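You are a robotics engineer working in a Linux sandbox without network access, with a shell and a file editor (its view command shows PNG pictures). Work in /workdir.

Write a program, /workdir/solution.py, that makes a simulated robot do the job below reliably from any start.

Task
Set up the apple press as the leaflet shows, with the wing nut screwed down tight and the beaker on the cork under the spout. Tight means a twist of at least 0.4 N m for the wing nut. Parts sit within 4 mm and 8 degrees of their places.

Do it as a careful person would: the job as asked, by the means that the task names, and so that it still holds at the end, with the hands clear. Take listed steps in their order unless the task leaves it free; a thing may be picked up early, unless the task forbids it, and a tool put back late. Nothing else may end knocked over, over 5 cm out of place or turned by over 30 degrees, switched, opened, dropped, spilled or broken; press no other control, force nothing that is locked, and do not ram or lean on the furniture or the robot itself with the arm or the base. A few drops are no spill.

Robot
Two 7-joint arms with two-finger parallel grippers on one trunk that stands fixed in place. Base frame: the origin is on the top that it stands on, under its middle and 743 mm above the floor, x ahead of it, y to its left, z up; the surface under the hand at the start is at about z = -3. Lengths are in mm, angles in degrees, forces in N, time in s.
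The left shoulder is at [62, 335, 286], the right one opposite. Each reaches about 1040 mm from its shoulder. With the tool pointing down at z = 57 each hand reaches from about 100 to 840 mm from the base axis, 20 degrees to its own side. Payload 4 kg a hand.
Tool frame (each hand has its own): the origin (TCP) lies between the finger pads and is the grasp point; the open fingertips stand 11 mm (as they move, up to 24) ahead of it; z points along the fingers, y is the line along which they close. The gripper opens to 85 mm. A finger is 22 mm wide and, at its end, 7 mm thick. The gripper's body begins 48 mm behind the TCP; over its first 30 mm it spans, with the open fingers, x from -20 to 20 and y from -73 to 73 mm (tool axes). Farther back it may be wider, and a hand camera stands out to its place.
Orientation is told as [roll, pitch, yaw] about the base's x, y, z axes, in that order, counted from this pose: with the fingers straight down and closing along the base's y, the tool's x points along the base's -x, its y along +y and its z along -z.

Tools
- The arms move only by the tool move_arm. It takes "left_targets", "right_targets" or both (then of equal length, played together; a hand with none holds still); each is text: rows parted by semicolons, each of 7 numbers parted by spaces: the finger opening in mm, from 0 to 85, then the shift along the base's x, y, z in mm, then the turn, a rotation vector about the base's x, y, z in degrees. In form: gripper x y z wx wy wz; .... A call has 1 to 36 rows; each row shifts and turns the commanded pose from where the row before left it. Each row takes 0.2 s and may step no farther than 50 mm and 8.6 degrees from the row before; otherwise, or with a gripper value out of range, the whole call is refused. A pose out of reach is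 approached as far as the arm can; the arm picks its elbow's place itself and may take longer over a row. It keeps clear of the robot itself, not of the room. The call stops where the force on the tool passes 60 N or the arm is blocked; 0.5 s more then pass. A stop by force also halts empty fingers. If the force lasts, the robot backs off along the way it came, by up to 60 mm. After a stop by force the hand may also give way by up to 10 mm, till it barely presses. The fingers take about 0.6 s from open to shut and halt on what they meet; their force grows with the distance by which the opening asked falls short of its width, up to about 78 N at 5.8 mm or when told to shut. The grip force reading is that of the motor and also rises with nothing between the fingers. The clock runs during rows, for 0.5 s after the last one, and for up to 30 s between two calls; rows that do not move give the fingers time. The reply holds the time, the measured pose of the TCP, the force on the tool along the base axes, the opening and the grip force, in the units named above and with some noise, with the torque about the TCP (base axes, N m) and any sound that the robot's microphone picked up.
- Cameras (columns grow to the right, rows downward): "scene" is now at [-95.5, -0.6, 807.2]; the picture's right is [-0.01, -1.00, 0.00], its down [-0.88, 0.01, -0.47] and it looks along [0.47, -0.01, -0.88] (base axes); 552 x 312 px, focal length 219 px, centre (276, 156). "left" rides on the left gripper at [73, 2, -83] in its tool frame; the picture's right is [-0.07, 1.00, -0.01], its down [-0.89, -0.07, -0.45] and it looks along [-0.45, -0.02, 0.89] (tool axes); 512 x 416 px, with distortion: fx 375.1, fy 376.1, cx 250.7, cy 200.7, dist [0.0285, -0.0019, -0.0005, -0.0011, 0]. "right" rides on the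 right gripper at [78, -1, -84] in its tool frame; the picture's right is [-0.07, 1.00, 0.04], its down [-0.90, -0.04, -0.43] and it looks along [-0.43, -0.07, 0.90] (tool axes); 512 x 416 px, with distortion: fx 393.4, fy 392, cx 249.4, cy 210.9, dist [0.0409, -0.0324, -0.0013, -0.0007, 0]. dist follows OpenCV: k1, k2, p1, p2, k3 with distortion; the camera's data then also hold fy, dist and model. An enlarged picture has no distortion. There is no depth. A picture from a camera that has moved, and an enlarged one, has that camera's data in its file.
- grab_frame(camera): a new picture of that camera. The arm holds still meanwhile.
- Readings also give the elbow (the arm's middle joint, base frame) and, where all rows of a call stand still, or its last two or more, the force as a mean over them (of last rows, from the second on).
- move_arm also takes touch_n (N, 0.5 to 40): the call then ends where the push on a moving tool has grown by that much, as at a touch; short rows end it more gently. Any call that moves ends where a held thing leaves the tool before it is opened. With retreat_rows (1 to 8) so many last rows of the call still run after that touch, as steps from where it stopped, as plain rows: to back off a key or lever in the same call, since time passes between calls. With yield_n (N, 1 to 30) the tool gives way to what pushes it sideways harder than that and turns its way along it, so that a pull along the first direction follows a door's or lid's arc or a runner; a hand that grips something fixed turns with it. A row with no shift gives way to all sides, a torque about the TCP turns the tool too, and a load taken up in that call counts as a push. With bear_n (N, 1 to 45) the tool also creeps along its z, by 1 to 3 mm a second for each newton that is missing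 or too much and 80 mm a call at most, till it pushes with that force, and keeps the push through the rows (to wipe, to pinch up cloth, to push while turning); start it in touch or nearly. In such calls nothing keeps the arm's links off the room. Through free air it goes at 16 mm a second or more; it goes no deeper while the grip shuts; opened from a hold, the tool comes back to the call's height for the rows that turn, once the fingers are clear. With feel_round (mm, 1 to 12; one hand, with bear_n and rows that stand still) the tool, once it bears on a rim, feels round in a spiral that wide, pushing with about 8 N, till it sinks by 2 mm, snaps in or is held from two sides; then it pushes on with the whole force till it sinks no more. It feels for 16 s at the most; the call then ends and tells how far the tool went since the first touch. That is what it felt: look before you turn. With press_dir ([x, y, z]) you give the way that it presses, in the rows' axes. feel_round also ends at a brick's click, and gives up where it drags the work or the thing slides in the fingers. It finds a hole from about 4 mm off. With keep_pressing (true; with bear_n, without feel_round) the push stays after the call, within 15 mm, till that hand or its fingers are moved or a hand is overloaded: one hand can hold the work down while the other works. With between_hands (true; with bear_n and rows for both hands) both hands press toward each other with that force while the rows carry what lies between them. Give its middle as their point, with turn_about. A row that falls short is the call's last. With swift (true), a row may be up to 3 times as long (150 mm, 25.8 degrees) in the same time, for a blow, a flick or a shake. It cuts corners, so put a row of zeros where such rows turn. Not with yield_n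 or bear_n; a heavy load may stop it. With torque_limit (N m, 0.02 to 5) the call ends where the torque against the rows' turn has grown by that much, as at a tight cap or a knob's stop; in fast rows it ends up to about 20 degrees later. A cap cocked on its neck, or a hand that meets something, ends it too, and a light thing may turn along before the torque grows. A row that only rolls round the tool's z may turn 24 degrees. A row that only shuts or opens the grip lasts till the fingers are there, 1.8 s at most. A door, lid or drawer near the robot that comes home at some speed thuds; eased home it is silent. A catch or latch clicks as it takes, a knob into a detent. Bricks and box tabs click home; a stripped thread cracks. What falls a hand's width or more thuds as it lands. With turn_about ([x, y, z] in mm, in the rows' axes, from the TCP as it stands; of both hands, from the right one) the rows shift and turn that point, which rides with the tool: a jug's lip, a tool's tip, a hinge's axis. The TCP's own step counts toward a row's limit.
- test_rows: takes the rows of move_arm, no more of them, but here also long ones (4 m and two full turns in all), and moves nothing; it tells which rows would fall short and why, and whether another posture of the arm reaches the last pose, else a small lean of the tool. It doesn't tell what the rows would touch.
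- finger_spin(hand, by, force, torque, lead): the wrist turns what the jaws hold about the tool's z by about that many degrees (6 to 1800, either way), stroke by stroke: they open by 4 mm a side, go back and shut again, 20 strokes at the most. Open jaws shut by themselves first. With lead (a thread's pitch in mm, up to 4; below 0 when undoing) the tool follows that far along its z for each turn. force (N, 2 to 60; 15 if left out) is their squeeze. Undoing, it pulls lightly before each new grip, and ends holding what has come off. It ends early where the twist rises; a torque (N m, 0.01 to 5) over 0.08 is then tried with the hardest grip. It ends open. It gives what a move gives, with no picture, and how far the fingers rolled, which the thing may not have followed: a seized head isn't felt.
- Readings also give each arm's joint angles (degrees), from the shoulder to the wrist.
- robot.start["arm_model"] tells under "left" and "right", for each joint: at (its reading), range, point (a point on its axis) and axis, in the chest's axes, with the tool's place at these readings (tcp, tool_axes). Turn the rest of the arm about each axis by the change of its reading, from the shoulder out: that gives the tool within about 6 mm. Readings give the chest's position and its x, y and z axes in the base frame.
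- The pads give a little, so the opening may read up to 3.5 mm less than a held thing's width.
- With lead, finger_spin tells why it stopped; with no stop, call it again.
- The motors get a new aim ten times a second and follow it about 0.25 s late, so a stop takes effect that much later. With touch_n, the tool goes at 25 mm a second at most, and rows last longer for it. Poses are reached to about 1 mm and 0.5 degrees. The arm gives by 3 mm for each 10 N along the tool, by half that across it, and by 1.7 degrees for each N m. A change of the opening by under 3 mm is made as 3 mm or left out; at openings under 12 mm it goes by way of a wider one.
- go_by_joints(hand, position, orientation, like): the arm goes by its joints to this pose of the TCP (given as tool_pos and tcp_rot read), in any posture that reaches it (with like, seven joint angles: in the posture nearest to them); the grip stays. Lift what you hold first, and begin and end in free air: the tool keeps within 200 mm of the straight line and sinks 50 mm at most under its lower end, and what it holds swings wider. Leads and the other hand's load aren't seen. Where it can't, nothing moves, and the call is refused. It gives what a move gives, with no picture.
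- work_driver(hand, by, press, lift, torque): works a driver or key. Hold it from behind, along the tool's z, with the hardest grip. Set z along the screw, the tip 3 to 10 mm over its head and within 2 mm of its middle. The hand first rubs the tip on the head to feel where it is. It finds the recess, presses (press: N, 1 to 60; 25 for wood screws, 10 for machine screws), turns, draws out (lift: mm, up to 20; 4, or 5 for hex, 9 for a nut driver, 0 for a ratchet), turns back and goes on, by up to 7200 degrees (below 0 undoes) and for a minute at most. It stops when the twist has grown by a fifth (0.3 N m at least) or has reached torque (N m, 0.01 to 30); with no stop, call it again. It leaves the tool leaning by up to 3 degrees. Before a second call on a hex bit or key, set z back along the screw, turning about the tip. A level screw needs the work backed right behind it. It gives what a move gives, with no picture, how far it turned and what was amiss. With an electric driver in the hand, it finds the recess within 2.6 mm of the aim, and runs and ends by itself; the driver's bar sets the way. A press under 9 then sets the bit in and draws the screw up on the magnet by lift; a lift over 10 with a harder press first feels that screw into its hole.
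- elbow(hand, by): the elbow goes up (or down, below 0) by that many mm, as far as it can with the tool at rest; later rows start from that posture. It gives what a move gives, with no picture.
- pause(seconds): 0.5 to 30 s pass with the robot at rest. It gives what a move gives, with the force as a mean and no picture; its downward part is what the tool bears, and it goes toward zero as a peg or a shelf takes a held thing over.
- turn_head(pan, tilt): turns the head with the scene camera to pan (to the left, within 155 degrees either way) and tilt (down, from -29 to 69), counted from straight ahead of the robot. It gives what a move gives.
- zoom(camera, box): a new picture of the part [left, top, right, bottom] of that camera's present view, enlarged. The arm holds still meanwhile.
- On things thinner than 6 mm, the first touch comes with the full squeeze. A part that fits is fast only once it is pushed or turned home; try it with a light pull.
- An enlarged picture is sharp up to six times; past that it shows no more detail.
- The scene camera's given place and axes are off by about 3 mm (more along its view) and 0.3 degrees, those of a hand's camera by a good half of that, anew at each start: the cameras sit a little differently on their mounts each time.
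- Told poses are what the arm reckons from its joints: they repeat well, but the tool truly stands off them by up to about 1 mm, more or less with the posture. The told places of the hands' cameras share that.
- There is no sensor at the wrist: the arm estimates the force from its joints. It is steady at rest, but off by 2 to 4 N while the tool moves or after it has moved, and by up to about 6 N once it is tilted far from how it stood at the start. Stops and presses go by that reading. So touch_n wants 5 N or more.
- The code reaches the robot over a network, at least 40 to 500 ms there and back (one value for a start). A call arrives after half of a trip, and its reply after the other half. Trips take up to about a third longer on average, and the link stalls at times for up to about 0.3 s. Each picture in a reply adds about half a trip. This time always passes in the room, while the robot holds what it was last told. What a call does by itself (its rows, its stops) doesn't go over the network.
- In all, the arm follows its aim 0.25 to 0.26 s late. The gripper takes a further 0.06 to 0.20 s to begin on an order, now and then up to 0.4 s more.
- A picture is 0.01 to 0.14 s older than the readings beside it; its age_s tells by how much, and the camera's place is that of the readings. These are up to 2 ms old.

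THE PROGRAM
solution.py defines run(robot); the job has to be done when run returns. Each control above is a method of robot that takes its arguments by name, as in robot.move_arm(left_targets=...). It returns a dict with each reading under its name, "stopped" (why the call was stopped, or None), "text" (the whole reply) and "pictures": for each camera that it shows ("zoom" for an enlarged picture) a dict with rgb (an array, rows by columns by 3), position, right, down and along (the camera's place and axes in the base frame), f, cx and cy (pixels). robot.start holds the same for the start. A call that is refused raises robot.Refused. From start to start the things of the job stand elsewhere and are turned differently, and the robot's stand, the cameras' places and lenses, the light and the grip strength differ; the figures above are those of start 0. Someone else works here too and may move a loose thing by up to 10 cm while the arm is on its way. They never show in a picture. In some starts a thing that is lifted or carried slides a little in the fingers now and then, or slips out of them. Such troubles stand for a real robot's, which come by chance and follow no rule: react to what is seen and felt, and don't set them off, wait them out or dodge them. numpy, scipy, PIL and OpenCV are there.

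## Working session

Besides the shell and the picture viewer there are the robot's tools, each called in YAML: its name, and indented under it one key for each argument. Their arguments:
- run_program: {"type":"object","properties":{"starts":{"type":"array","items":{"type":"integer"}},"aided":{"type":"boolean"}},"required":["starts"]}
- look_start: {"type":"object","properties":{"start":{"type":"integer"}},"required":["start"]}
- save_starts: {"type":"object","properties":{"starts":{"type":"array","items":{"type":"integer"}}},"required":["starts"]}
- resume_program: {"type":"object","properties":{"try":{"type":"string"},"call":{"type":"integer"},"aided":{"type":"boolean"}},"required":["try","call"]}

Start 0 reads:
time: 0.0
left_tool_pos: [330.7, 179.0, 396.6]
left_tcp_rot: [0.0, 0.0, 0.0]
left_ft_force: [0.0, 0.0, 0.0]
left_wrist_torque: [0.0, 0.0, 0.0]
left_gripper_width: 85.1
left_grip_force: 0.1
left_joint angles: [18.3, -0.3, -10.4, 90.4, -0.1, 89.9, 151.3]
left_elbow: [58.2, 336.1, 706.8]
right_tool_pos: [350.7, -136.5, 442.4]
right_tcp_rot: [0.0, 0.0, -0.1]
right_ft_force: [0.0, 0.0, 0.0]
right_wrist_torque: [0.0, 0.0, 0.0]
right_gripper_width: 85.1
right_grip_force: 0.1
right_joint angles: [32.7, 5.3, -0.8, 76.1, 0.1, 98.6, 146.4]
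right_elbow: [95.0, -314.0, 705.0]
chest position: [-0.1, -0.1, 285.8]
chest axes: [[1.0, -0.0004, 0.0], [0.0004, 1.0, 0.0], [0.0, 0.0, 1.0]]
head pan, tilt: [-0.6, 61.9]
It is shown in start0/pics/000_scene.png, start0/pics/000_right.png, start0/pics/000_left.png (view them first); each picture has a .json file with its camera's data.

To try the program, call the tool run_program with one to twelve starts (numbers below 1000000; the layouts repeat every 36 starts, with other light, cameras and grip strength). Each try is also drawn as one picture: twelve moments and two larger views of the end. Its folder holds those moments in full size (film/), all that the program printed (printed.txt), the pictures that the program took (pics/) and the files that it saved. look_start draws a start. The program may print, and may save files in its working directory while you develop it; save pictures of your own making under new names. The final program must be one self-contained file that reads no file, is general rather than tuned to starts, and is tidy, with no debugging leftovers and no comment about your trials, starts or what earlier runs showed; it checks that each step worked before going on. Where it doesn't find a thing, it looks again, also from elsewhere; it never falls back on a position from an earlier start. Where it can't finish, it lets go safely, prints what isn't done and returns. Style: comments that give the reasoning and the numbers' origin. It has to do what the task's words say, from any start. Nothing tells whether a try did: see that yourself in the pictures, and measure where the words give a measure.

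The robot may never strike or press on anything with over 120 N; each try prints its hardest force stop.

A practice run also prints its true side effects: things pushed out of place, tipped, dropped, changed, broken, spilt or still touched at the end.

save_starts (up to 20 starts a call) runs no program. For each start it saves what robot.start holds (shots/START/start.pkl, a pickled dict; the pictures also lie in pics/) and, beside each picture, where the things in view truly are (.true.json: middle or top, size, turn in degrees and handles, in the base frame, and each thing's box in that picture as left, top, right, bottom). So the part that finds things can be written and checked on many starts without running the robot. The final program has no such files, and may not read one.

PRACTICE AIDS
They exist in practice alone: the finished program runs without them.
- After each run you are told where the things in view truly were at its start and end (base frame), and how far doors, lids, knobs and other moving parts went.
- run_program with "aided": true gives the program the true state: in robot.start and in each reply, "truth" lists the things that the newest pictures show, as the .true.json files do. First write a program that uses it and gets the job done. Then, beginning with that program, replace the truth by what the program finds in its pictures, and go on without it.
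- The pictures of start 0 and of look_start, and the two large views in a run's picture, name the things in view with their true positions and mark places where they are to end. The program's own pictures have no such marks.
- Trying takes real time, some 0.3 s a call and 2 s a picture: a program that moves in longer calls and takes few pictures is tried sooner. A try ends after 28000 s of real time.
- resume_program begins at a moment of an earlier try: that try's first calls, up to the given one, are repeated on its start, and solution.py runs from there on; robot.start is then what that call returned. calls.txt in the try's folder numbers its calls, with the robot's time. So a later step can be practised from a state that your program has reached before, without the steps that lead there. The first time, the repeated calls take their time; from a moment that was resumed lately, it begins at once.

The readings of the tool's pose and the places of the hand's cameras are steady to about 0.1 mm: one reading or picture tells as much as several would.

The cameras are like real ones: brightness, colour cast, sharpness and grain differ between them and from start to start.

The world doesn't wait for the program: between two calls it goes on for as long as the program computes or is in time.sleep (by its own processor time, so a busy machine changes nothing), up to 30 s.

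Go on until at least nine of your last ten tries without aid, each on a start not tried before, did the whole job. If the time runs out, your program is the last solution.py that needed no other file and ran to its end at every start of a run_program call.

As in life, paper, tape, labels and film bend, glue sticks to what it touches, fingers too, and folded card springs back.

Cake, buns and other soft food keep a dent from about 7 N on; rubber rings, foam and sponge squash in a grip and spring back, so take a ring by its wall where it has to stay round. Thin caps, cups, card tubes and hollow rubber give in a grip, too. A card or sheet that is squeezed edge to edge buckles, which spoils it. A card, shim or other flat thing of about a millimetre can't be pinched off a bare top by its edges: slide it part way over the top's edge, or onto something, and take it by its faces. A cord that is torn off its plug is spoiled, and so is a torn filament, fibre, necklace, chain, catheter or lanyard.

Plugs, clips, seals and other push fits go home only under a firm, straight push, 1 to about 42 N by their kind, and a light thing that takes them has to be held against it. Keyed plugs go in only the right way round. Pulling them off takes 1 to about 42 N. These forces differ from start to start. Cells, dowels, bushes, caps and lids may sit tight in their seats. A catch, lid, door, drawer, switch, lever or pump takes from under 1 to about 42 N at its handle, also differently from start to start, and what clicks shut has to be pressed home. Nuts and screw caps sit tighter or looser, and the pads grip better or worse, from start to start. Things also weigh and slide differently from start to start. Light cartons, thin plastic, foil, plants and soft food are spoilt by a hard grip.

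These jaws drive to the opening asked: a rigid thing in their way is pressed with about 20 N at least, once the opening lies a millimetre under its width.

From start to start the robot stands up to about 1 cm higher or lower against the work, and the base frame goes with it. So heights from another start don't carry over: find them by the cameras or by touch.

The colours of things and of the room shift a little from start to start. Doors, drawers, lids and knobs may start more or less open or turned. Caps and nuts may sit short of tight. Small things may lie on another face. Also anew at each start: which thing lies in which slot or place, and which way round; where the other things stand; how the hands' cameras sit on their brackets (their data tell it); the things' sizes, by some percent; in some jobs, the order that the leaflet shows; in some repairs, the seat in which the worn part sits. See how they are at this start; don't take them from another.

```bash
cd /workdir; ls -laR . | head -50; cat start0/pics/*.json; nproc; free -g; python3 -c "import cv2, scipy, numpy; print(cv2.__version__, scipy.__version__, numpy.__version__)"
```

```text
.:
total 16
drwxr-xr-x  4 agent agent 4096 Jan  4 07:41 .
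drwxr-xr-x 22 root  root  4096 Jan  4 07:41 ..
drwxr-xr-x  2 agent agent 4096 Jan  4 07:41 pics
drwxr-xr-x  3 agent agent 4096 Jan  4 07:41 start0

./pics:
total 8
drwxr-xr-x 2 agent agent 4096 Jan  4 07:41 .
drwxr-xr-x 4 agent agent 4096 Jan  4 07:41 ..

./start0:
total 12
drwxr-xr-x 3 agent agent 4096 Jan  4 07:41 .
drwxr-xr-x 4 agent agent 4096 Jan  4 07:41 ..
drwxr-xr-x 2 agent agent 4096 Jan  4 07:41 pics

./start0/pics:
total 848
drwxr-xr-x 2 agent agent   4096 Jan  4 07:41 .
drwxr-xr-x 3 agent agent   4096 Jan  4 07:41 ..
-rw-r--r-- 1 agent agent    274 Jan  1  1970 000_left.json
-rw-r--r-- 1 agent agent 278663 Jan  1  1970 000_left.png
-rw-r--r-- 1 agent agent    277 Jan  1  1970 000_right.json
-rw-r--r-- 1 agent agent 292454 Jan  1  1970 000_right.png
-rw-r--r-- 1 agent agent    194 Jan  1  1970 000_scene.json
-rw-r--r-- 1 agent agent 269094 Jan  1  1970 000_scene.png
{"position": [257.5, 180.6, 479.4], "right": [0.0676, 0.9977, 0.011], "down": [0.8909, -0.0653, 0.4494], "along": [0.449, -0.0206, -0.8933], "f": 375.1, "cx": 250.7, "cy": 200.7, "fy": 376.1, "dist": [0.0285, -0.0019, -0.0005, -0.0011, 0], "model": "radial", "age_s": 0.028}{"position": [272.0, -138.8, 527.6], "right": [0.0706, 0.9965, -0.046], "down": [0.9001, -0.0437, 0.4336], "along": [0.4301, -0.0721, -0.8999], "f": 393.4, "cx": 249.4, "cy": 210.9, "fy": 392.0, "dist": [0.0409, -0.0324, -0.0013, -0.0007, 0], "model": "radial", "age_s": 0.022}{"position": [-95.5, -0.6, 807.2], "right": [-0.0112, -0.9999, 0.0], "down": [-0.882, 0.0099, -0.4711], "along": [0.4711, -0.0053, -0.8821], "f": 218.7, "cx": 276.0, "cy": 156.0, "age_s": 0.049}2
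               total        used        free      shared  buff/cache   available
Mem:               3           0           3           0           0           3
Swap:              0           0           0
4.12.0 1.16.1 2.3.5
```

View /workdir/start0/pics/000_scene.png

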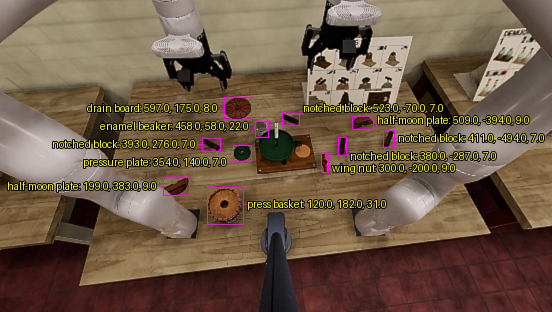

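View /workdir/start0/pics/000_right.png

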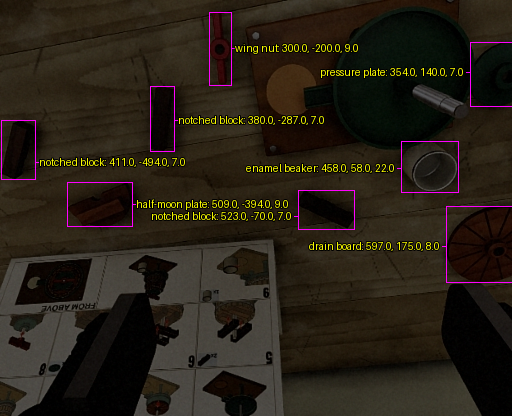

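View /workdir/start0/pics/000_left.png

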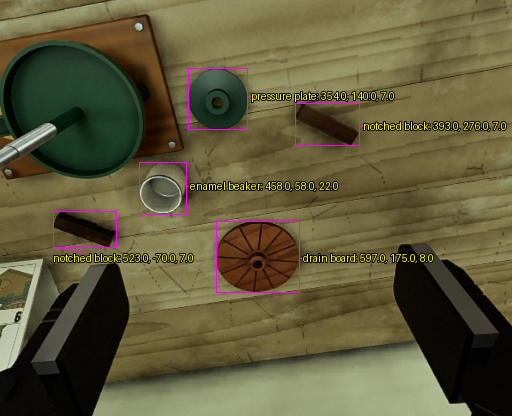

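save_starts:
  starts: [0,1,2,3,4,5,6,7,8,9,10,11,12,13,14,15,16,17,18,19]

```text
shots/0: start.pkl, pics/000_scene.true.json, pics/000_right.true.json, pics/000_left.true.json
shots/1: start.pkl, pics/000_scene.true.json, pics/000_right.true.json, pics/000_left.true.json
shots/2: start.pkl, pics/000_scene.true.json, pics/000_right.true.json, pics/000_left.true.json
shots/3: start.pkl, pics/000_scene.true.json, pics/000_right.true.json, pics/000_left.true.json
shots/4: start.pkl, pics/000_scene.true.json, pics/000_right.true.json, pics/000_left.true.json
shots/5: start.pkl, pics/000_scene.true.json, pics/000_right.true.json, pics/000_left.true.json
shots/6: start.pkl, pics/000_scene.true.json, pics/000_right.true.json, pics/000_left.true.json
shots/7: start.pkl, pics/000_scene.true.json, pics/000_right.true.json, pics/000_left.true.json
shots/8: start.pkl, pics/000_scene.true.json, pics/000_right.true.json, pics/000_left.true.json
shots/9: start.pkl, pics/000_scene.true.json, pics/000_right.true.json, pics/000_left.true.json
shots/10: start.pkl, pics/000_scene.true.json, pics/000_right.true.json, pics/000_left.true.json
shots/11: start.pkl, pics/000_scene.true.json, pics/000_right.true.json, pics/000_left.true.json
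shots/12: start.pkl, pics/000_scene.true.json, pics/000_right.true.json, pics/000_left.true.json
shots/13: start.pkl, pics/000_scene.true.json, pics/000_right.true.json, pics/000_left.true.json
shots/14: start.pkl, pics/000_scene.true.json, pics/000_right.true.json, pics/000_left.true.json
shots/15: start.pkl, pics/000_scene.true.json, pics/000_right.true.json, pics/000_left.true.json
shots/16: start.pkl, pics/000_scene.true.json, pics/000_right.true.json, pics/000_left.true.json
shots/17: start.pkl, pics/000_scene.true.json, pics/000_right.true.json, pics/000_left.true.json
shots/18: start.pkl, pics/000_scene.true.json, pics/000_right.true.json, pics/000_left.true.json
shots/19: start.pkl, pics/000_scene.true.json, pics/000_right.true.json, pics/000_left.true.json
```

look_start:
  start: 1

```text
time: 0.0
left_tool_pos: [338.5, 164.3, 405.9]
left_tcp_rot: [0.0, 0.0, 0.1]
left_ft_force: [0.0, 0.0, 0.0]
left_wrist_torque: [0.0, 0.0, 0.0]
left_gripper_width: 85.2
left_grip_force: 0.1
left_joint angles: [19.3, 1.7, -11.7, 86.6, 0.4, 91.7, 149.0]
left_elbow: [73.0, 331.0, 705.9]
right_tool_pos: [433.8, -151.8, 357.3]
right_tcp_rot: [0.0, -0.1, 0.1]
right_ft_force: [0.0, 0.0, 0.0]
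right_wrist_torque: [0.0, 0.0, 0.0]
right_gripper_width: 85.2
right_grip_force: 0.0
right_joint angles: [-4.9, 18.5, -43.0, 80.1, 12.6, 86.2, 142.6]
right_elbow: [188.1, -348.0, 685.9]
chest position: [-0.1, -0.2, 285.7]
chest axes: [[1.0, 0.0004, 0.0], [-0.0004, 1.0, 0.0], [0.0, 0.0, 1.0]]
head pan, tilt: [0.9, 65.5]
pictures: runs/002_start1/pics/000_scene.png, runs/002_start1/pics/000_right.png, runs/002_start1/pics/000_left.png
```

save_starts:
  starts: [20,21,22,23,24,25,26,27,28,29,30,31,32,33,34,35]

```text
shots/20: start.pkl, pics/000_scene.true.json, pics/000_right.true.json, pics/000_left.true.json
shots/21: start.pkl, pics/000_scene.true.json, pics/000_right.true.json, pics/000_left.true.json
shots/22: start.pkl, pics/000_scene.true.json, pics/000_right.true.json, pics/000_left.true.json
shots/23: start.pkl, pics/000_scene.true.json, pics/000_right.true.json, pics/000_left.true.json
shots/24: start.pkl, pics/000_scene.true.json, pics/000_right.true.json, pics/000_left.true.json
shots/25: start.pkl, pics/000_scene.true.json, pics/000_right.true.json, pics/000_left.true.json
shots/26: start.pkl, pics/000_scene.true.json, pics/000_right.true.json, pics/000_left.true.json
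shots/27: start.pkl, pics/000_scene.true.json, pics/000_right.true.json, pics/000_left.true.json
shots/28: start.pkl, pics/000_scene.true.json, pics/000_right.true.json, pics/000_left.true.json
shots/29: start.pkl, pics/000_scene.true.json, pics/000_right.true.json, pics/000_left.true.json
shots/30: start.pkl, pics/000_scene.true.json, pics/000_right.true.json, pics/000_left.true.json
shots/31: start.pkl, pics/000_scene.true.json, pics/000_right.true.json, pics/000_left.true.json
shots/32: start.pkl, pics/000_scene.true.json, pics/000_right.true.json, pics/000_left.true.json
shots/33: start.pkl, pics/000_scene.true.json, pics/000_right.true.json, pics/000_left.true.json
shots/34: start.pkl, pics/000_scene.true.json, pics/000_right.true.json, pics/000_left.true.json
shots/35: start.pkl, pics/000_scene.true.json, pics/000_right.true.json, pics/000_left.true.json
```

```bash
cd /workdir; cat shots/0/pics/000_scene.true.json; echo; ls shots/0/pics; python3 -c "
import pickle
d=pickle.load(open('shots/0/start.pkl','rb'))
for k,v in d.items():
    if k=='pictures':
        for c,p in v.items(): print(c,{a:(b.shape if a=='rgb' else b) for a,b in p.items()})
    else: print(k,repr(v))
"
```

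```text
{"time_s": 0.0, "things": [{"name": "drain board", "centre": [597.0, 175.0, 8.0], "size": [127.0, 127.0, 21.0], "yaw": 111.0, "tilt": 0, "foot_top_z": [-3.0, 18.0], "box": [224, 97, 251, 119]}, {"name": "press basket", "centre": [120.0, 182.0, 31.0], "size": [118.0, 118.0, 66.0], "yaw": -167.0, "tilt": 0, "foot_top_z": [-3.0, 64.0], "box": [207, 187, 243, 224]}, {"name": "half-moon plate", "centre": [199.0, 383.0, 9.0], "size": [100.0, 49.0, 23.0], "yaw": 119.0, "tilt": 0, "foot_top_z": [-3.0, 20.0], "box": [163, 177, 189, 195]}, {"name": "half-moon plate", "centre": [509.0, -394.0, 9.0], "size": [100.0, 49.0, 23.0], "yaw": -71.0, "tilt": 0, "foot_top_z": [-3.0, 20.0], "box": [352, 116, 373, 129]}, {"name": "notched block", "centre": [523.0, -70.0, 7.0], "size": [80.0, 19.0, 19.0], "yaw": 60.0, "tilt": 0, "foot_top_z": [-3.0, 16.0], "box": [282, 113, 299, 125]}, {"name": "notched block", "centre": [411.0, -494.0, 7.0], "size": [80.0, 19.0, 19.0], "yaw": 149.0, "tilt": 0, "foot_top_z": [-3.0, 16.0], "box": [383, 130, 394, 147]}, {"name": "notched block", "centre": [380.0, -287.0, 7.0], "size": [80.0, 19.0, 19.0], "yaw": -16.0, "tilt": 0, "foot_top_z": [-3.0, 16.0], "box": [338, 137, 346, 155]}, {"name": "notched block", "centre": [393.0, 276.0, 7.0], "size": [80.0, 19.0, 19.0], "yaw": 60.0, "tilt": 0, "foot_top_z": [-3.0, 16.0], "box": [202, 138, 220, 151]}, {"name": "pressure plate", "centre": [354.0, 140.0, 7.0], "size": [74.0, 74.0, 19.0], "yaw": -100.0, "tilt": 0, "foot_top_z": [-3.0, 16.0], "box": [233, 145, 251, 161]}, {"name": "enamel beaker", "centre": [458.0, 58.0, 22.0], "size": [53.0, 53.0, 49.0], "yaw": 61.0, "tilt": 0, "foot_top_z": [-3.0, 47.0], "box": [255, 121, 268, 137]}, {"name": "wing nut", "centre": [300.0, -200.0, 9.0], "size": [80.0, 25.0, 23.0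], "yaw": 180.0, "tilt": 0, "foot_top_z": [-3.0, 20.0], "box": [321, 153, 328, 172]}]}
000_left.json
000_left.png
000_left.true.json
000_right.json
000_right.png
000_right.true.json
000_scene.json
000_scene.png
000_scene.true.json
stopped None
text 'time: 0.0\nleft_tool_pos: [330.7, 179.0, 396.6]\nleft_tcp_rot: [0.0, 0.0, 0.0]\nleft_ft_force: [0.0, 0.0, 0.0]\nleft_wrist_torque: [0.0, 0.0, 0.0]\nleft_gripper_width: 85.1\nleft_grip_force: 0.1\nleft_joint angles: [18.3, -0.3, -10.4, 90.4, -0.1, 89.9, 151.3]\nleft_elbow: [58.2, 336.1, 706.8]\nright_tool_pos: [350.7, -136.5, 442.4]\nright_tcp_rot: [0.0, 0.0, -0.1]\nright_ft_force: [0.0, 0.0, 0.0]\nright_wrist_torque: [0.0, 0.0, 0.0]\nright_gripper_width: 85.1\nright_grip_force: 0.1\nright_joint angles: [32.7, 5.3, -0.8, 76.1, 0.1, 98.6, 146.4]\nright_elbow: [95.0, -314.0, 705.0]\nchest position: [-0.1, -0.1, 285.8]\nchest axes: [[1.0, -0.0004, 0.0], [0.0004, 1.0, 0.0], [0.0, 0.0, 1.0]]\nhead pan, tilt: [-0.6, 61.9]'
time 0.0
left_tool_pos [330.7, 179.0, 396.6]
left_tcp_rot [0.0, 0.0, 0.0]
left_ft_force [0.0, 0.0, 0.0]
left_wrist_torque [0.0, 0.0, 0.0]
left_gripper_width 85.1
left_grip_force 0.1
left_joint angles [18.3, -0.3, -10.4, 90.4, -0.1, 89.9, 151.3]
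left_elbow [58.2, 336.1, 706.8]
right_tool_pos [350.7, -136.5, 442.4]
right_tcp_rot [0.0, 0.0, -0.1]
right_ft_force [0.0, 0.0, 0.0]
right_wrist_torque [0.0, 0.0, 0.0]
right_gripper_width 85.1
right_grip_force 0.1
right_joint angles [32.7, 5.3, -0.8, 76.1, 0.1, 98.6, 146.4]
right_elbow [95.0, -314.0, 705.0]
chest position [-0.1, -0.1, 285.8]
chest axes [[1.0, -0.0004, 0.0], [0.0004, 1.0, 0.0], [0.0, 0.0, 1.0]]
head pan, tilt [-0.6, 61.9]
scene {'position': array([-9.550e+01, -6.000e-01,  8.072e+02]), 'right': array([-0.0112, -0.9999,  0.    ]), 'down': array([-0.882 ,  0.0099, -0.4711]), 'along': array([ 0.4711, -0.0053, -0.8821]), 'f': 218.7, 'cx': 276.0, 'cy': 156.0, 'age_s': 0.049, 'rgb': (312, 552, 3)}
right {'position': array([ 272. , -138.8,  527.6]), 'right': array([ 0.0706,  0.9965, -0.046 ]), 'down': array([ 0.9001, -0.0437,  0.4336]), 'along': array([ 0.4301, -0.0721, -0.8999]), 'f': 393.4, 'cx': 249.4, 'cy': 210.9, 'fy': 392.0, 'dist': array([ 0.0409, -0.0324, -0.0013, -0.0007,  0.    ]), 'model': 'radial', 'age_s': 0.022, 'rgb': (416, 512, 3)}
left {'position': array([257.5, 180.6, 479.4]), 'right': array([0.0676, 0.9977, 0.011 ]), 'down': array([ 0.8909, -0.0653,  0.4494]), 'along': array([ 0.449 , -0.0206, -0.8933]), 'f': 375.1, 'cx': 250.7, 'cy': 200.7, 'fy': 376.1, 'dist': array([ 0.0285, -0.0019, -0.0005, -0.0011,  0.    ]), 'model': 'radial', 'age_s': 0.028, 'rgb': (416, 512, 3)}
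arm_model {'left': {'at': [18.33, -0.33, -10.4, 90.39, -0.07, 89.93, 151.26], 'range': [[-175.0, 175.0], [-126.0, 126.0], [-175.0, 175.0], [2.0, 145.0], [-175.0, 175.0], [-117.0, 117.0], [-175.0, 175.0]], 'point': [[60.0, 330.0, -128.3], [61.7, 335.1, 0.0], [62.6, 341.5, 210.4], [58.4, 336.3, 420.8], [238.1, 230.5, 420.5], [330.9, 179.4, 420.4], [330.8, 179.3, 253.0]], 'axis': [[0.0, 0.0, -1.0], [0.3145, 0.9492, 0.0], [-0.0054, 0.0018, 1.0], [0.4807, 0.8769, 0.001], [0.8769, -0.4807, -0.0012], [0.4807, 0.8769, -0.0003], [-0.0001, -0.0003, -1.0]], 'slides': [False, False, False, False, False, False, False], 'tcp': [330.7, 179.2, 110.9], 'tool_axes': [[-1.0, -0.0001, 0.0001], [-0.0001, 1.0, -0.0003], [-0.0001, -0.0003, -1.0]]}, 'right': {'at': [32.72, 5.26, -0.83, 76.1, 0.09, 98.62, 146.42], 'range': [[-175.0, 175.0], [-126.0, 126.0], [-175.0, 175.0], [2.0, 145.0], [-175.0, 175.0], [-117.0, 117.0], [-175.0, 175.0]], 'point': [[60.0, -330.0, -128.3], [62.9, -334.5, 0.0], [82.6, -329.5, 209.5], [95.3, -313.7, 419.0], [263.5, -194.5, 450.3], [350.7, -136.5, 466.3], [350.7, -136.4, 298.8]], 'axis': [[0.0, 0.0, 1.0], [-0.5406, 0.8413, 0.0], [-0.0772, -0.0496, -0.9958], [-0.5527, 0.8334, 0.0013], [-0.824, -0.5462, -0.1502], [-0.5525, 0.8335, -0.0002], [-0.0004, -0.0001, 1.0]], 'slides': [False, False, False, False, False, False, False], 'tcp': [350.8, -136.4, 156.8], 'tool_axes': [[-1.0, 0.0008, -0.0004], [0.0008, 1.0, 0.0001], [0.0004, 0.0001, -1.0]]}}
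```

View /workdir/runs/002_start1/pics/000_scene.png

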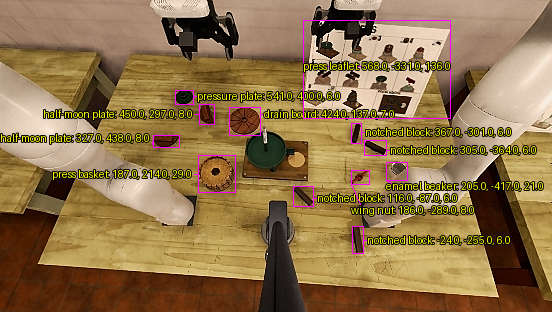

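```bash
cd /workdir; mkdir -p dev; cat > dev/layouts.py <<'E'
import json,glob,pickle
import numpy as np
from PIL import Image
for s in range(36):
    T={}
    for c in ('scene','left','right'):
        for t in json.load(open(f'shots/{s}/pics/000_{c}.true.json'))['things']:
            T[(t['name'],tuple(t['centre']))]=t
    print('start',s,len(T))
    for k,t in sorted(T.items()):
        if s<4 or t['tilt']!=0 and 'leaf' not in t['name'] or t['name'] not in ('drain board','press basket','half-moon plate','notched block','pressure plate','enamel beaker','wing nut'):
            print('   ',{a:b for a,b in t.items() if a!='box'})
for p in range(3):
    ims=[np.array(Image.open(f'shots/{s}/pics/000_scene.png').convert('RGB')) for s in range(p*12,p*12+12)]
    Image.fromarray(np.vstack([np.hstack(ims[i*3:i*3+3]) for i in range(4)])).save(f'dev/m{p}.png')
E
python3 dev/layouts.py
```

```text
start 0 11
    {'name': 'drain board', 'centre': [597.0, 175.0, 8.0], 'size': [127.0, 127.0, 21.0], 'yaw': 111.0, 'tilt': 0, 'foot_top_z': [-3.0, 18.0]}
    {'name': 'enamel beaker', 'centre': [458.0, 58.0, 22.0], 'size': [53.0, 53.0, 49.0], 'yaw': 61.0, 'tilt': 0, 'foot_top_z': [-3.0, 47.0]}
    {'name': 'half-moon plate', 'centre': [199.0, 383.0, 9.0], 'size': [100.0, 49.0, 23.0], 'yaw': 119.0, 'tilt': 0, 'foot_top_z': [-3.0, 20.0]}
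    {'name': 'half-moon plate', 'centre': [509.0, -394.0, 9.0], 'size': [100.0, 49.0, 23.0], 'yaw': -71.0, 'tilt': 0, 'foot_top_z': [-3.0, 20.0]}
    {'name': 'notched block', 'centre': [380.0, -287.0, 7.0], 'size': [80.0, 19.0, 19.0], 'yaw': -16.0, 'tilt': 0, 'foot_top_z': [-3.0, 16.0]}
    {'name': 'notched block', 'centre': [393.0, 276.0, 7.0], 'size': [80.0, 19.0, 19.0], 'yaw': 60.0, 'tilt': 0, 'foot_top_z': [-3.0, 16.0]}
    {'name': 'notched block', 'centre': [411.0, -494.0, 7.0], 'size': [80.0, 19.0, 19.0], 'yaw': 149.0, 'tilt': 0, 'foot_top_z': [-3.0, 16.0]}
    {'name': 'notched block', 'centre': [523.0, -70.0, 7.0], 'size': [80.0, 19.0, 19.0], 'yaw': 60.0, 'tilt': 0, 'foot_top_z': [-3.0, 16.0]}
    {'name': 'press basket', 'centre': [120.0, 182.0, 31.0], 'size': [118.0, 118.0, 66.0], 'yaw': -167.0, 'tilt': 0, 'foot_top_z': [-3.0, 64.0]}
    {'name': 'pressure plate', 'centre': [354.0, 140.0, 7.0], 'size': [74.0, 74.0, 19.0], 'yaw': -100.0, 'tilt': 0, 'foot_top_z': [-3.0, 16.0]}
    {'name': 'wing nut', 'centre': [300.0, -200.0, 9.0], 'size': [80.0, 25.0, 23.0], 'yaw': 180.0, 'tilt': 0, 'foot_top_z': [-3.0, 20.0]}
start 1 12
    {'name': 'drain board', 'centre': [424.0, 137.0, 7.0], 'size': [124.0, 124.0, 20.0], 'yaw': -28.0, 'tilt': 0, 'foot_top_z': [-3.0, 17.0]}
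    {'name': 'enamel beaker', 'centre': [205.0, -417.0, 21.0], 'size': [52.0, 52.0, 48.0], 'yaw': -27.0, 'tilt': 0, 'foot_top_z': [-3.0, 45.0]}
    {'name': 'half-moon plate', 'centre': [327.0, 438.0, 8.0], 'size': [98.0, 48.0, 22.0], 'yaw': 87.0, 'tilt': 0, 'foot_top_z': [-3.0, 19.0]}
    {'name': 'half-moon plate', 'centre': [450.0, 297.0, 8.0], 'size': [98.0, 48.0, 22.0], 'yaw': 20.0, 'tilt': 0, 'foot_top_z': [-3.0, 19.0]}
    {'name': 'notched block', 'centre': [-24.0, -255.0, 6.0], 'size': [78.0, 19.0, 19.0], 'yaw': 2.0, 'tilt': 0, 'foot_top_z': [-3.0, 15.0]}
    {'name': 'notched block', 'centre': [116.0, -87.0, 6.0], 'size': [78.0, 19.0, 19.0], 'yaw': -137.0, 'tilt': 0, 'foot_top_z': [-3.0, 15.0]}
    {'name': 'notched block', 'centre': [305.0, -364.0, 6.0], 'size': [78.0, 19.0, 19.0], 'yaw': -122.0, 'tilt': 0, 'foot_top_z': [-3.0, 15.0]}
    {'name': 'notched block', 'centre': [367.0, -301.0, 6.0], 'size': [78.0, 19.0, 19.0], 'yaw': -19.0, 'tilt': 0, 'foot_top_z': [-3.0, 15.0]}
    {'name': 'press basket', 'centre': [187.0, 214.0, 29.0], 'size': [115.0, 115.0, 65.0], 'yaw': 167.0, 'tilt': 0, 'foot_top_z': [-3.0, 62.0]}
    {'name': 'press leaflet', 'centre': [568.0, -331.0, 136.0], 'size': [442.0, 203.0, 279.0], 'yaw': -96.0, 'tilt': 0, 'foot_top_z': [-3.0, 276.0]}
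    {'name': 'pressure plate', 'centre': [541.0, 400.0, 6.0], 'size': [72.0, 72.0, 19.0], 'yaw': 45.0, 'tilt': 0, 'foot_top_z': [-3.0, 15.0]}
    {'name': 'wing nut', 'centre': [186.0, -289.0, 8.0], 'size': [78.0, 24.0, 22.0], 'yaw': -54.0, 'tilt': 0, 'foot_top_z': [-3.0, 19.0]}
start 2 11
    {'name': 'drain board', 'centre': [469.0, 253.0, 5.0], 'size': [130.0, 130.0, 21.0], 'yaw': 176.0, 'tilt': 0, 'foot_top_z': [-6.0, 16.0]}
    {'name': 'enamel beaker', 'centre': [497.0, 64.0, 19.0], 'size': [54.0, 54.0, 50.0], 'yaw': 101.0, 'tilt': 0, 'foot_top_z': [-6.0, 45.0]}
    {'name': 'half-moon plate', 'centre': [235.0, 275.0, 6.0], 'size': [102.0, 50.0, 23.0], 'yaw': 100.0, 'tilt': 0, 'foot_top_z': [-6.0, 17.0]}
    {'name': 'half-moon plate', 'centre': [325.0, 392.0, 6.0], 'size': [102.0, 50.0, 23.0], 'yaw': -67.0, 'tilt': 0, 'foot_top_z': [-6.0, 17.0]}
    {'name': 'notched block', 'centre': [101.0, -220.0, 4.0], 'size': [81.0, 19.0, 19.0], 'yaw': -23.0, 'tilt': 0, 'foot_top_z': [-6.0, 14.0]}
    {'name': 'notched block', 'centre': [207.0, -111.0, 4.0], 'size': [81.0, 19.0, 19.0], 'yaw': 98.0, 'tilt': 0, 'foot_top_z': [-6.0, 14.0]}
    {'name': 'notched block', 'centre': [216.0, -410.0, 4.0], 'size': [81.0, 19.0, 19.0], 'yaw': -40.0, 'tilt': 0, 'foot_top_z': [-6.0, 14.0]}
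    {'name': 'notched block', 'centre': [287.0, -183.0, 4.0], 'size': [81.0, 19.0, 19.0], 'yaw': -109.0, 'tilt': 0, 'foot_top_z': [-6.0, 14.0]}
    {'name': 'press basket', 'centre': [162.0, 129.0, 28.0], 'size': [120.0, 120.0, 68.0], 'yaw': 18.0, 'tilt': 0, 'foot_top_z': [-6.0, 62.0]}
    {'name': 'pressure plate', 'centre': [432.0, 413.0, 4.0], 'size': [76.0, 76.0, 19.0], 'yaw': -104.0, 'tilt': 0, 'foot_top_z': [-6.0, 14.0]}
    {'name': 'wing nut', 'centre': [425.0, -274.0, 6.0], 'size': [81.0, 25.0, 23.0], 'yaw': 153.0, 'tilt': 0, 'foot_top_z': [-6.0, 17.0]}
start 3 12
    {'name': 'drain board', 'centre': [548.0, 290.0, 4.0], 'size': [132.0, 132.0, 22.0], 'yaw': 69.0, 'tilt': 0, 'foot_top_z': [-7.0, 14.0]}
    {'name': 'enamel beaker', 'centre': [494.0, 78.0, 18.0], 'size': [55.0, 55.0, 51.0], 'yaw': -8.0, 'tilt': 0, 'foot_top_z': [-7.0, 44.0]}
    {'name': 'half-moon plate', 'centre': [209.0, 400.0, 5.0], 'size': [104.0, 51.0, 24.0], 'yaw': 108.0, 'tilt': 0, 'foot_top_z': [-7.0, 16.0]}
    {'name': 'half-moon plate', 'centre': [509.0, -110.0, 5.0], 'size': [104.0, 51.0, 24.0], 'yaw': 70.0, 'tilt': 0, 'foot_top_z': [-7.0, 16.0]}
    {'name': 'notched block', 'centre': [217.0, -101.0, 3.0], 'size': [83.0, 20.0, 20.0], 'yaw': -21.0, 'tilt': 0, 'foot_top_z': [-7.0, 12.0]}
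    {'name': 'notched block', 'centre': [363.0, -140.0, 3.0], 'size': [83.0, 20.0, 20.0], 'yaw': 168.0, 'tilt': 0, 'foot_top_z': [-7.0, 12.0]}
    {'name': 'notched block', 'centre': [431.0, 450.0, 3.0], 'size': [83.0, 20.0, 20.0], 'yaw': -141.0, 'tilt': 0, 'foot_top_z': [-7.0, 12.0]}
    {'name': 'notched block', 'centre': [474.0, -330.0, 3.0], 'size': [83.0, 20.0, 20.0], 'yaw': 93.0, 'tilt': 0, 'foot_top_z': [-7.0, 12.0]}
    {'name': 'press basket', 'centre': [134.0, 36.0, 27.0], 'size': [122.0, 122.0, 69.0], 'yaw': 18.0, 'tilt': 0, 'foot_top_z': [-7.0, 62.0]}
    {'name': 'press leaflet', 'centre': [691.0, -30.0, 122.0], 'size': [408.0, 187.0, 258.0], 'yaw': -83.0, 'tilt': 0, 'foot_top_z': [-7.0, 251.0]}
    {'name': 'pressure plate', 'centre': [318.0, 342.0, 3.0], 'size': [77.0, 77.0, 20.0], 'yaw': -56.0, 'tilt': 0, 'foot_top_z': [-7.0, 13.0]}
    {'name': 'wing nut', 'centre': [136.0, -296.0, 5.0], 'size': [83.0, 26.0, 24.0], 'yaw': 99.0, 'tilt': 0, 'foot_top_z': [-7.0, 16.0]}
start 4 11
    {'name': 'press leaflet', 'centre': [627.0, -336.0, 120.0], 'size': [391.0, 179.0, 247.0], 'yaw': -97.0, 'tilt': 0, 'foot_top_z': [-3.0, 244.0]}
start 5 11
start 6 11
start 7 12
    {'name': 'press leaflet', 'centre': [689.0, -168.0, 129.0], 'size': [424.0, 194.0, 268.0], 'yaw': -71.0, 'tilt': 0, 'foot_top_z': [-5.0, 262.0]}
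start 8 12
    {'name': 'press leaflet', 'centre': [646.0, -135.0, 119.0], 'size': [397.0, 182.0, 251.0], 'yaw': -93.0, 'tilt': 0, 'foot_top_z': [-7.0, 244.0]}
start 9 11
start 10 12
    {'name': 'press leaflet', 'centre': [610.0, 88.0, 125.0], 'size': [421.0, 193.0, 266.0], 'yaw': -90.0, 'tilt': 0, 'foot_top_z': [-7.0, 258.0]}
start 11 11
start 12 11
    {'name': 'press leaflet', 'centre': [614.0, -334.0, 131.0], 'size': [423.0, 194.0, 267.0], 'yaw': -84.0, 'tilt': 0, 'foot_top_z': [-3.0, 265.0]}
start 13 11
start 14 11
start 15 11
start 16 11
start 17 10
start 18 11
start 19 12
    {'name': 'press leaflet', 'centre': [717.0, -445.0, 116.0], 'size': [389.0, 178.0, 246.0], 'yaw': -77.0, 'tilt': 0, 'foot_top_z': [-6.0, 239.0]}
start 20 12
    {'name': 'press leaflet', 'centre': [630.0, -285.0, 128.0], 'size': [407.0, 186.0, 257.0], 'yaw': -79.0, 'tilt': 0, 'foot_top_z': [0.0, 257.0]}
start 21 12
    {'name': 'press leaflet', 'centre': [640.0, -313.0, 127.0], 'size': [402.0, 184.0, 254.0], 'yaw': -93.0, 'tilt': 0, 'foot_top_z': [0.0, 254.0]}
start 22 11
start 23 12
    {'name': 'press leaflet', 'centre': [670.0, -49.0, 116.0], 'size': [392.0, 180.0, 248.0], 'yaw': -88.0, 'tilt': 0, 'foot_top_z': [-8.0, 240.0]}
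start 24 11
start 25 11
start 26 12
    {'name': 'press leaflet', 'centre': [462.0, -664.0, 124.0], 'size': [414.0, 190.0, 262.0], 'yaw': -94.0, 'tilt': 0, 'foot_top_z': [-7.0, 255.0]}
start 27 11
start 28 12
    {'name': 'press leaflet', 'centre': [660.0, -295.0, 121.0], 'size': [399.0, 183.0, 252.0], 'yaw': -85.0, 'tilt': 0, 'foot_top_z': [-5.0, 247.0]}
start 29 12
    {'name': 'press leaflet', 'centre': [654.0, -35.0, 143.0], 'size': [454.0, 208.0, 286.0], 'yaw': -92.0, 'tilt': 0, 'foot_top_z': [0.0, 286.0]}
start 30 11
start 31 11
start 32 11
start 33 10
start 34 12
    {'name': 'press leaflet', 'centre': [591.0, -47.0, 135.0], 'size': [451.0, 207.0, 285.0], 'yaw': -85.0, 'tilt': 0, 'foot_top_z': [-7.0, 278.0]}
start 35 12
    {'name': 'press leaflet', 'centre': [503.0, -191.0, 129.0], 'size': [434.0, 199.0, 274.0], 'yaw': -129.0, 'tilt': 0, 'foot_top_z': [-8.0, 266.0]}
```

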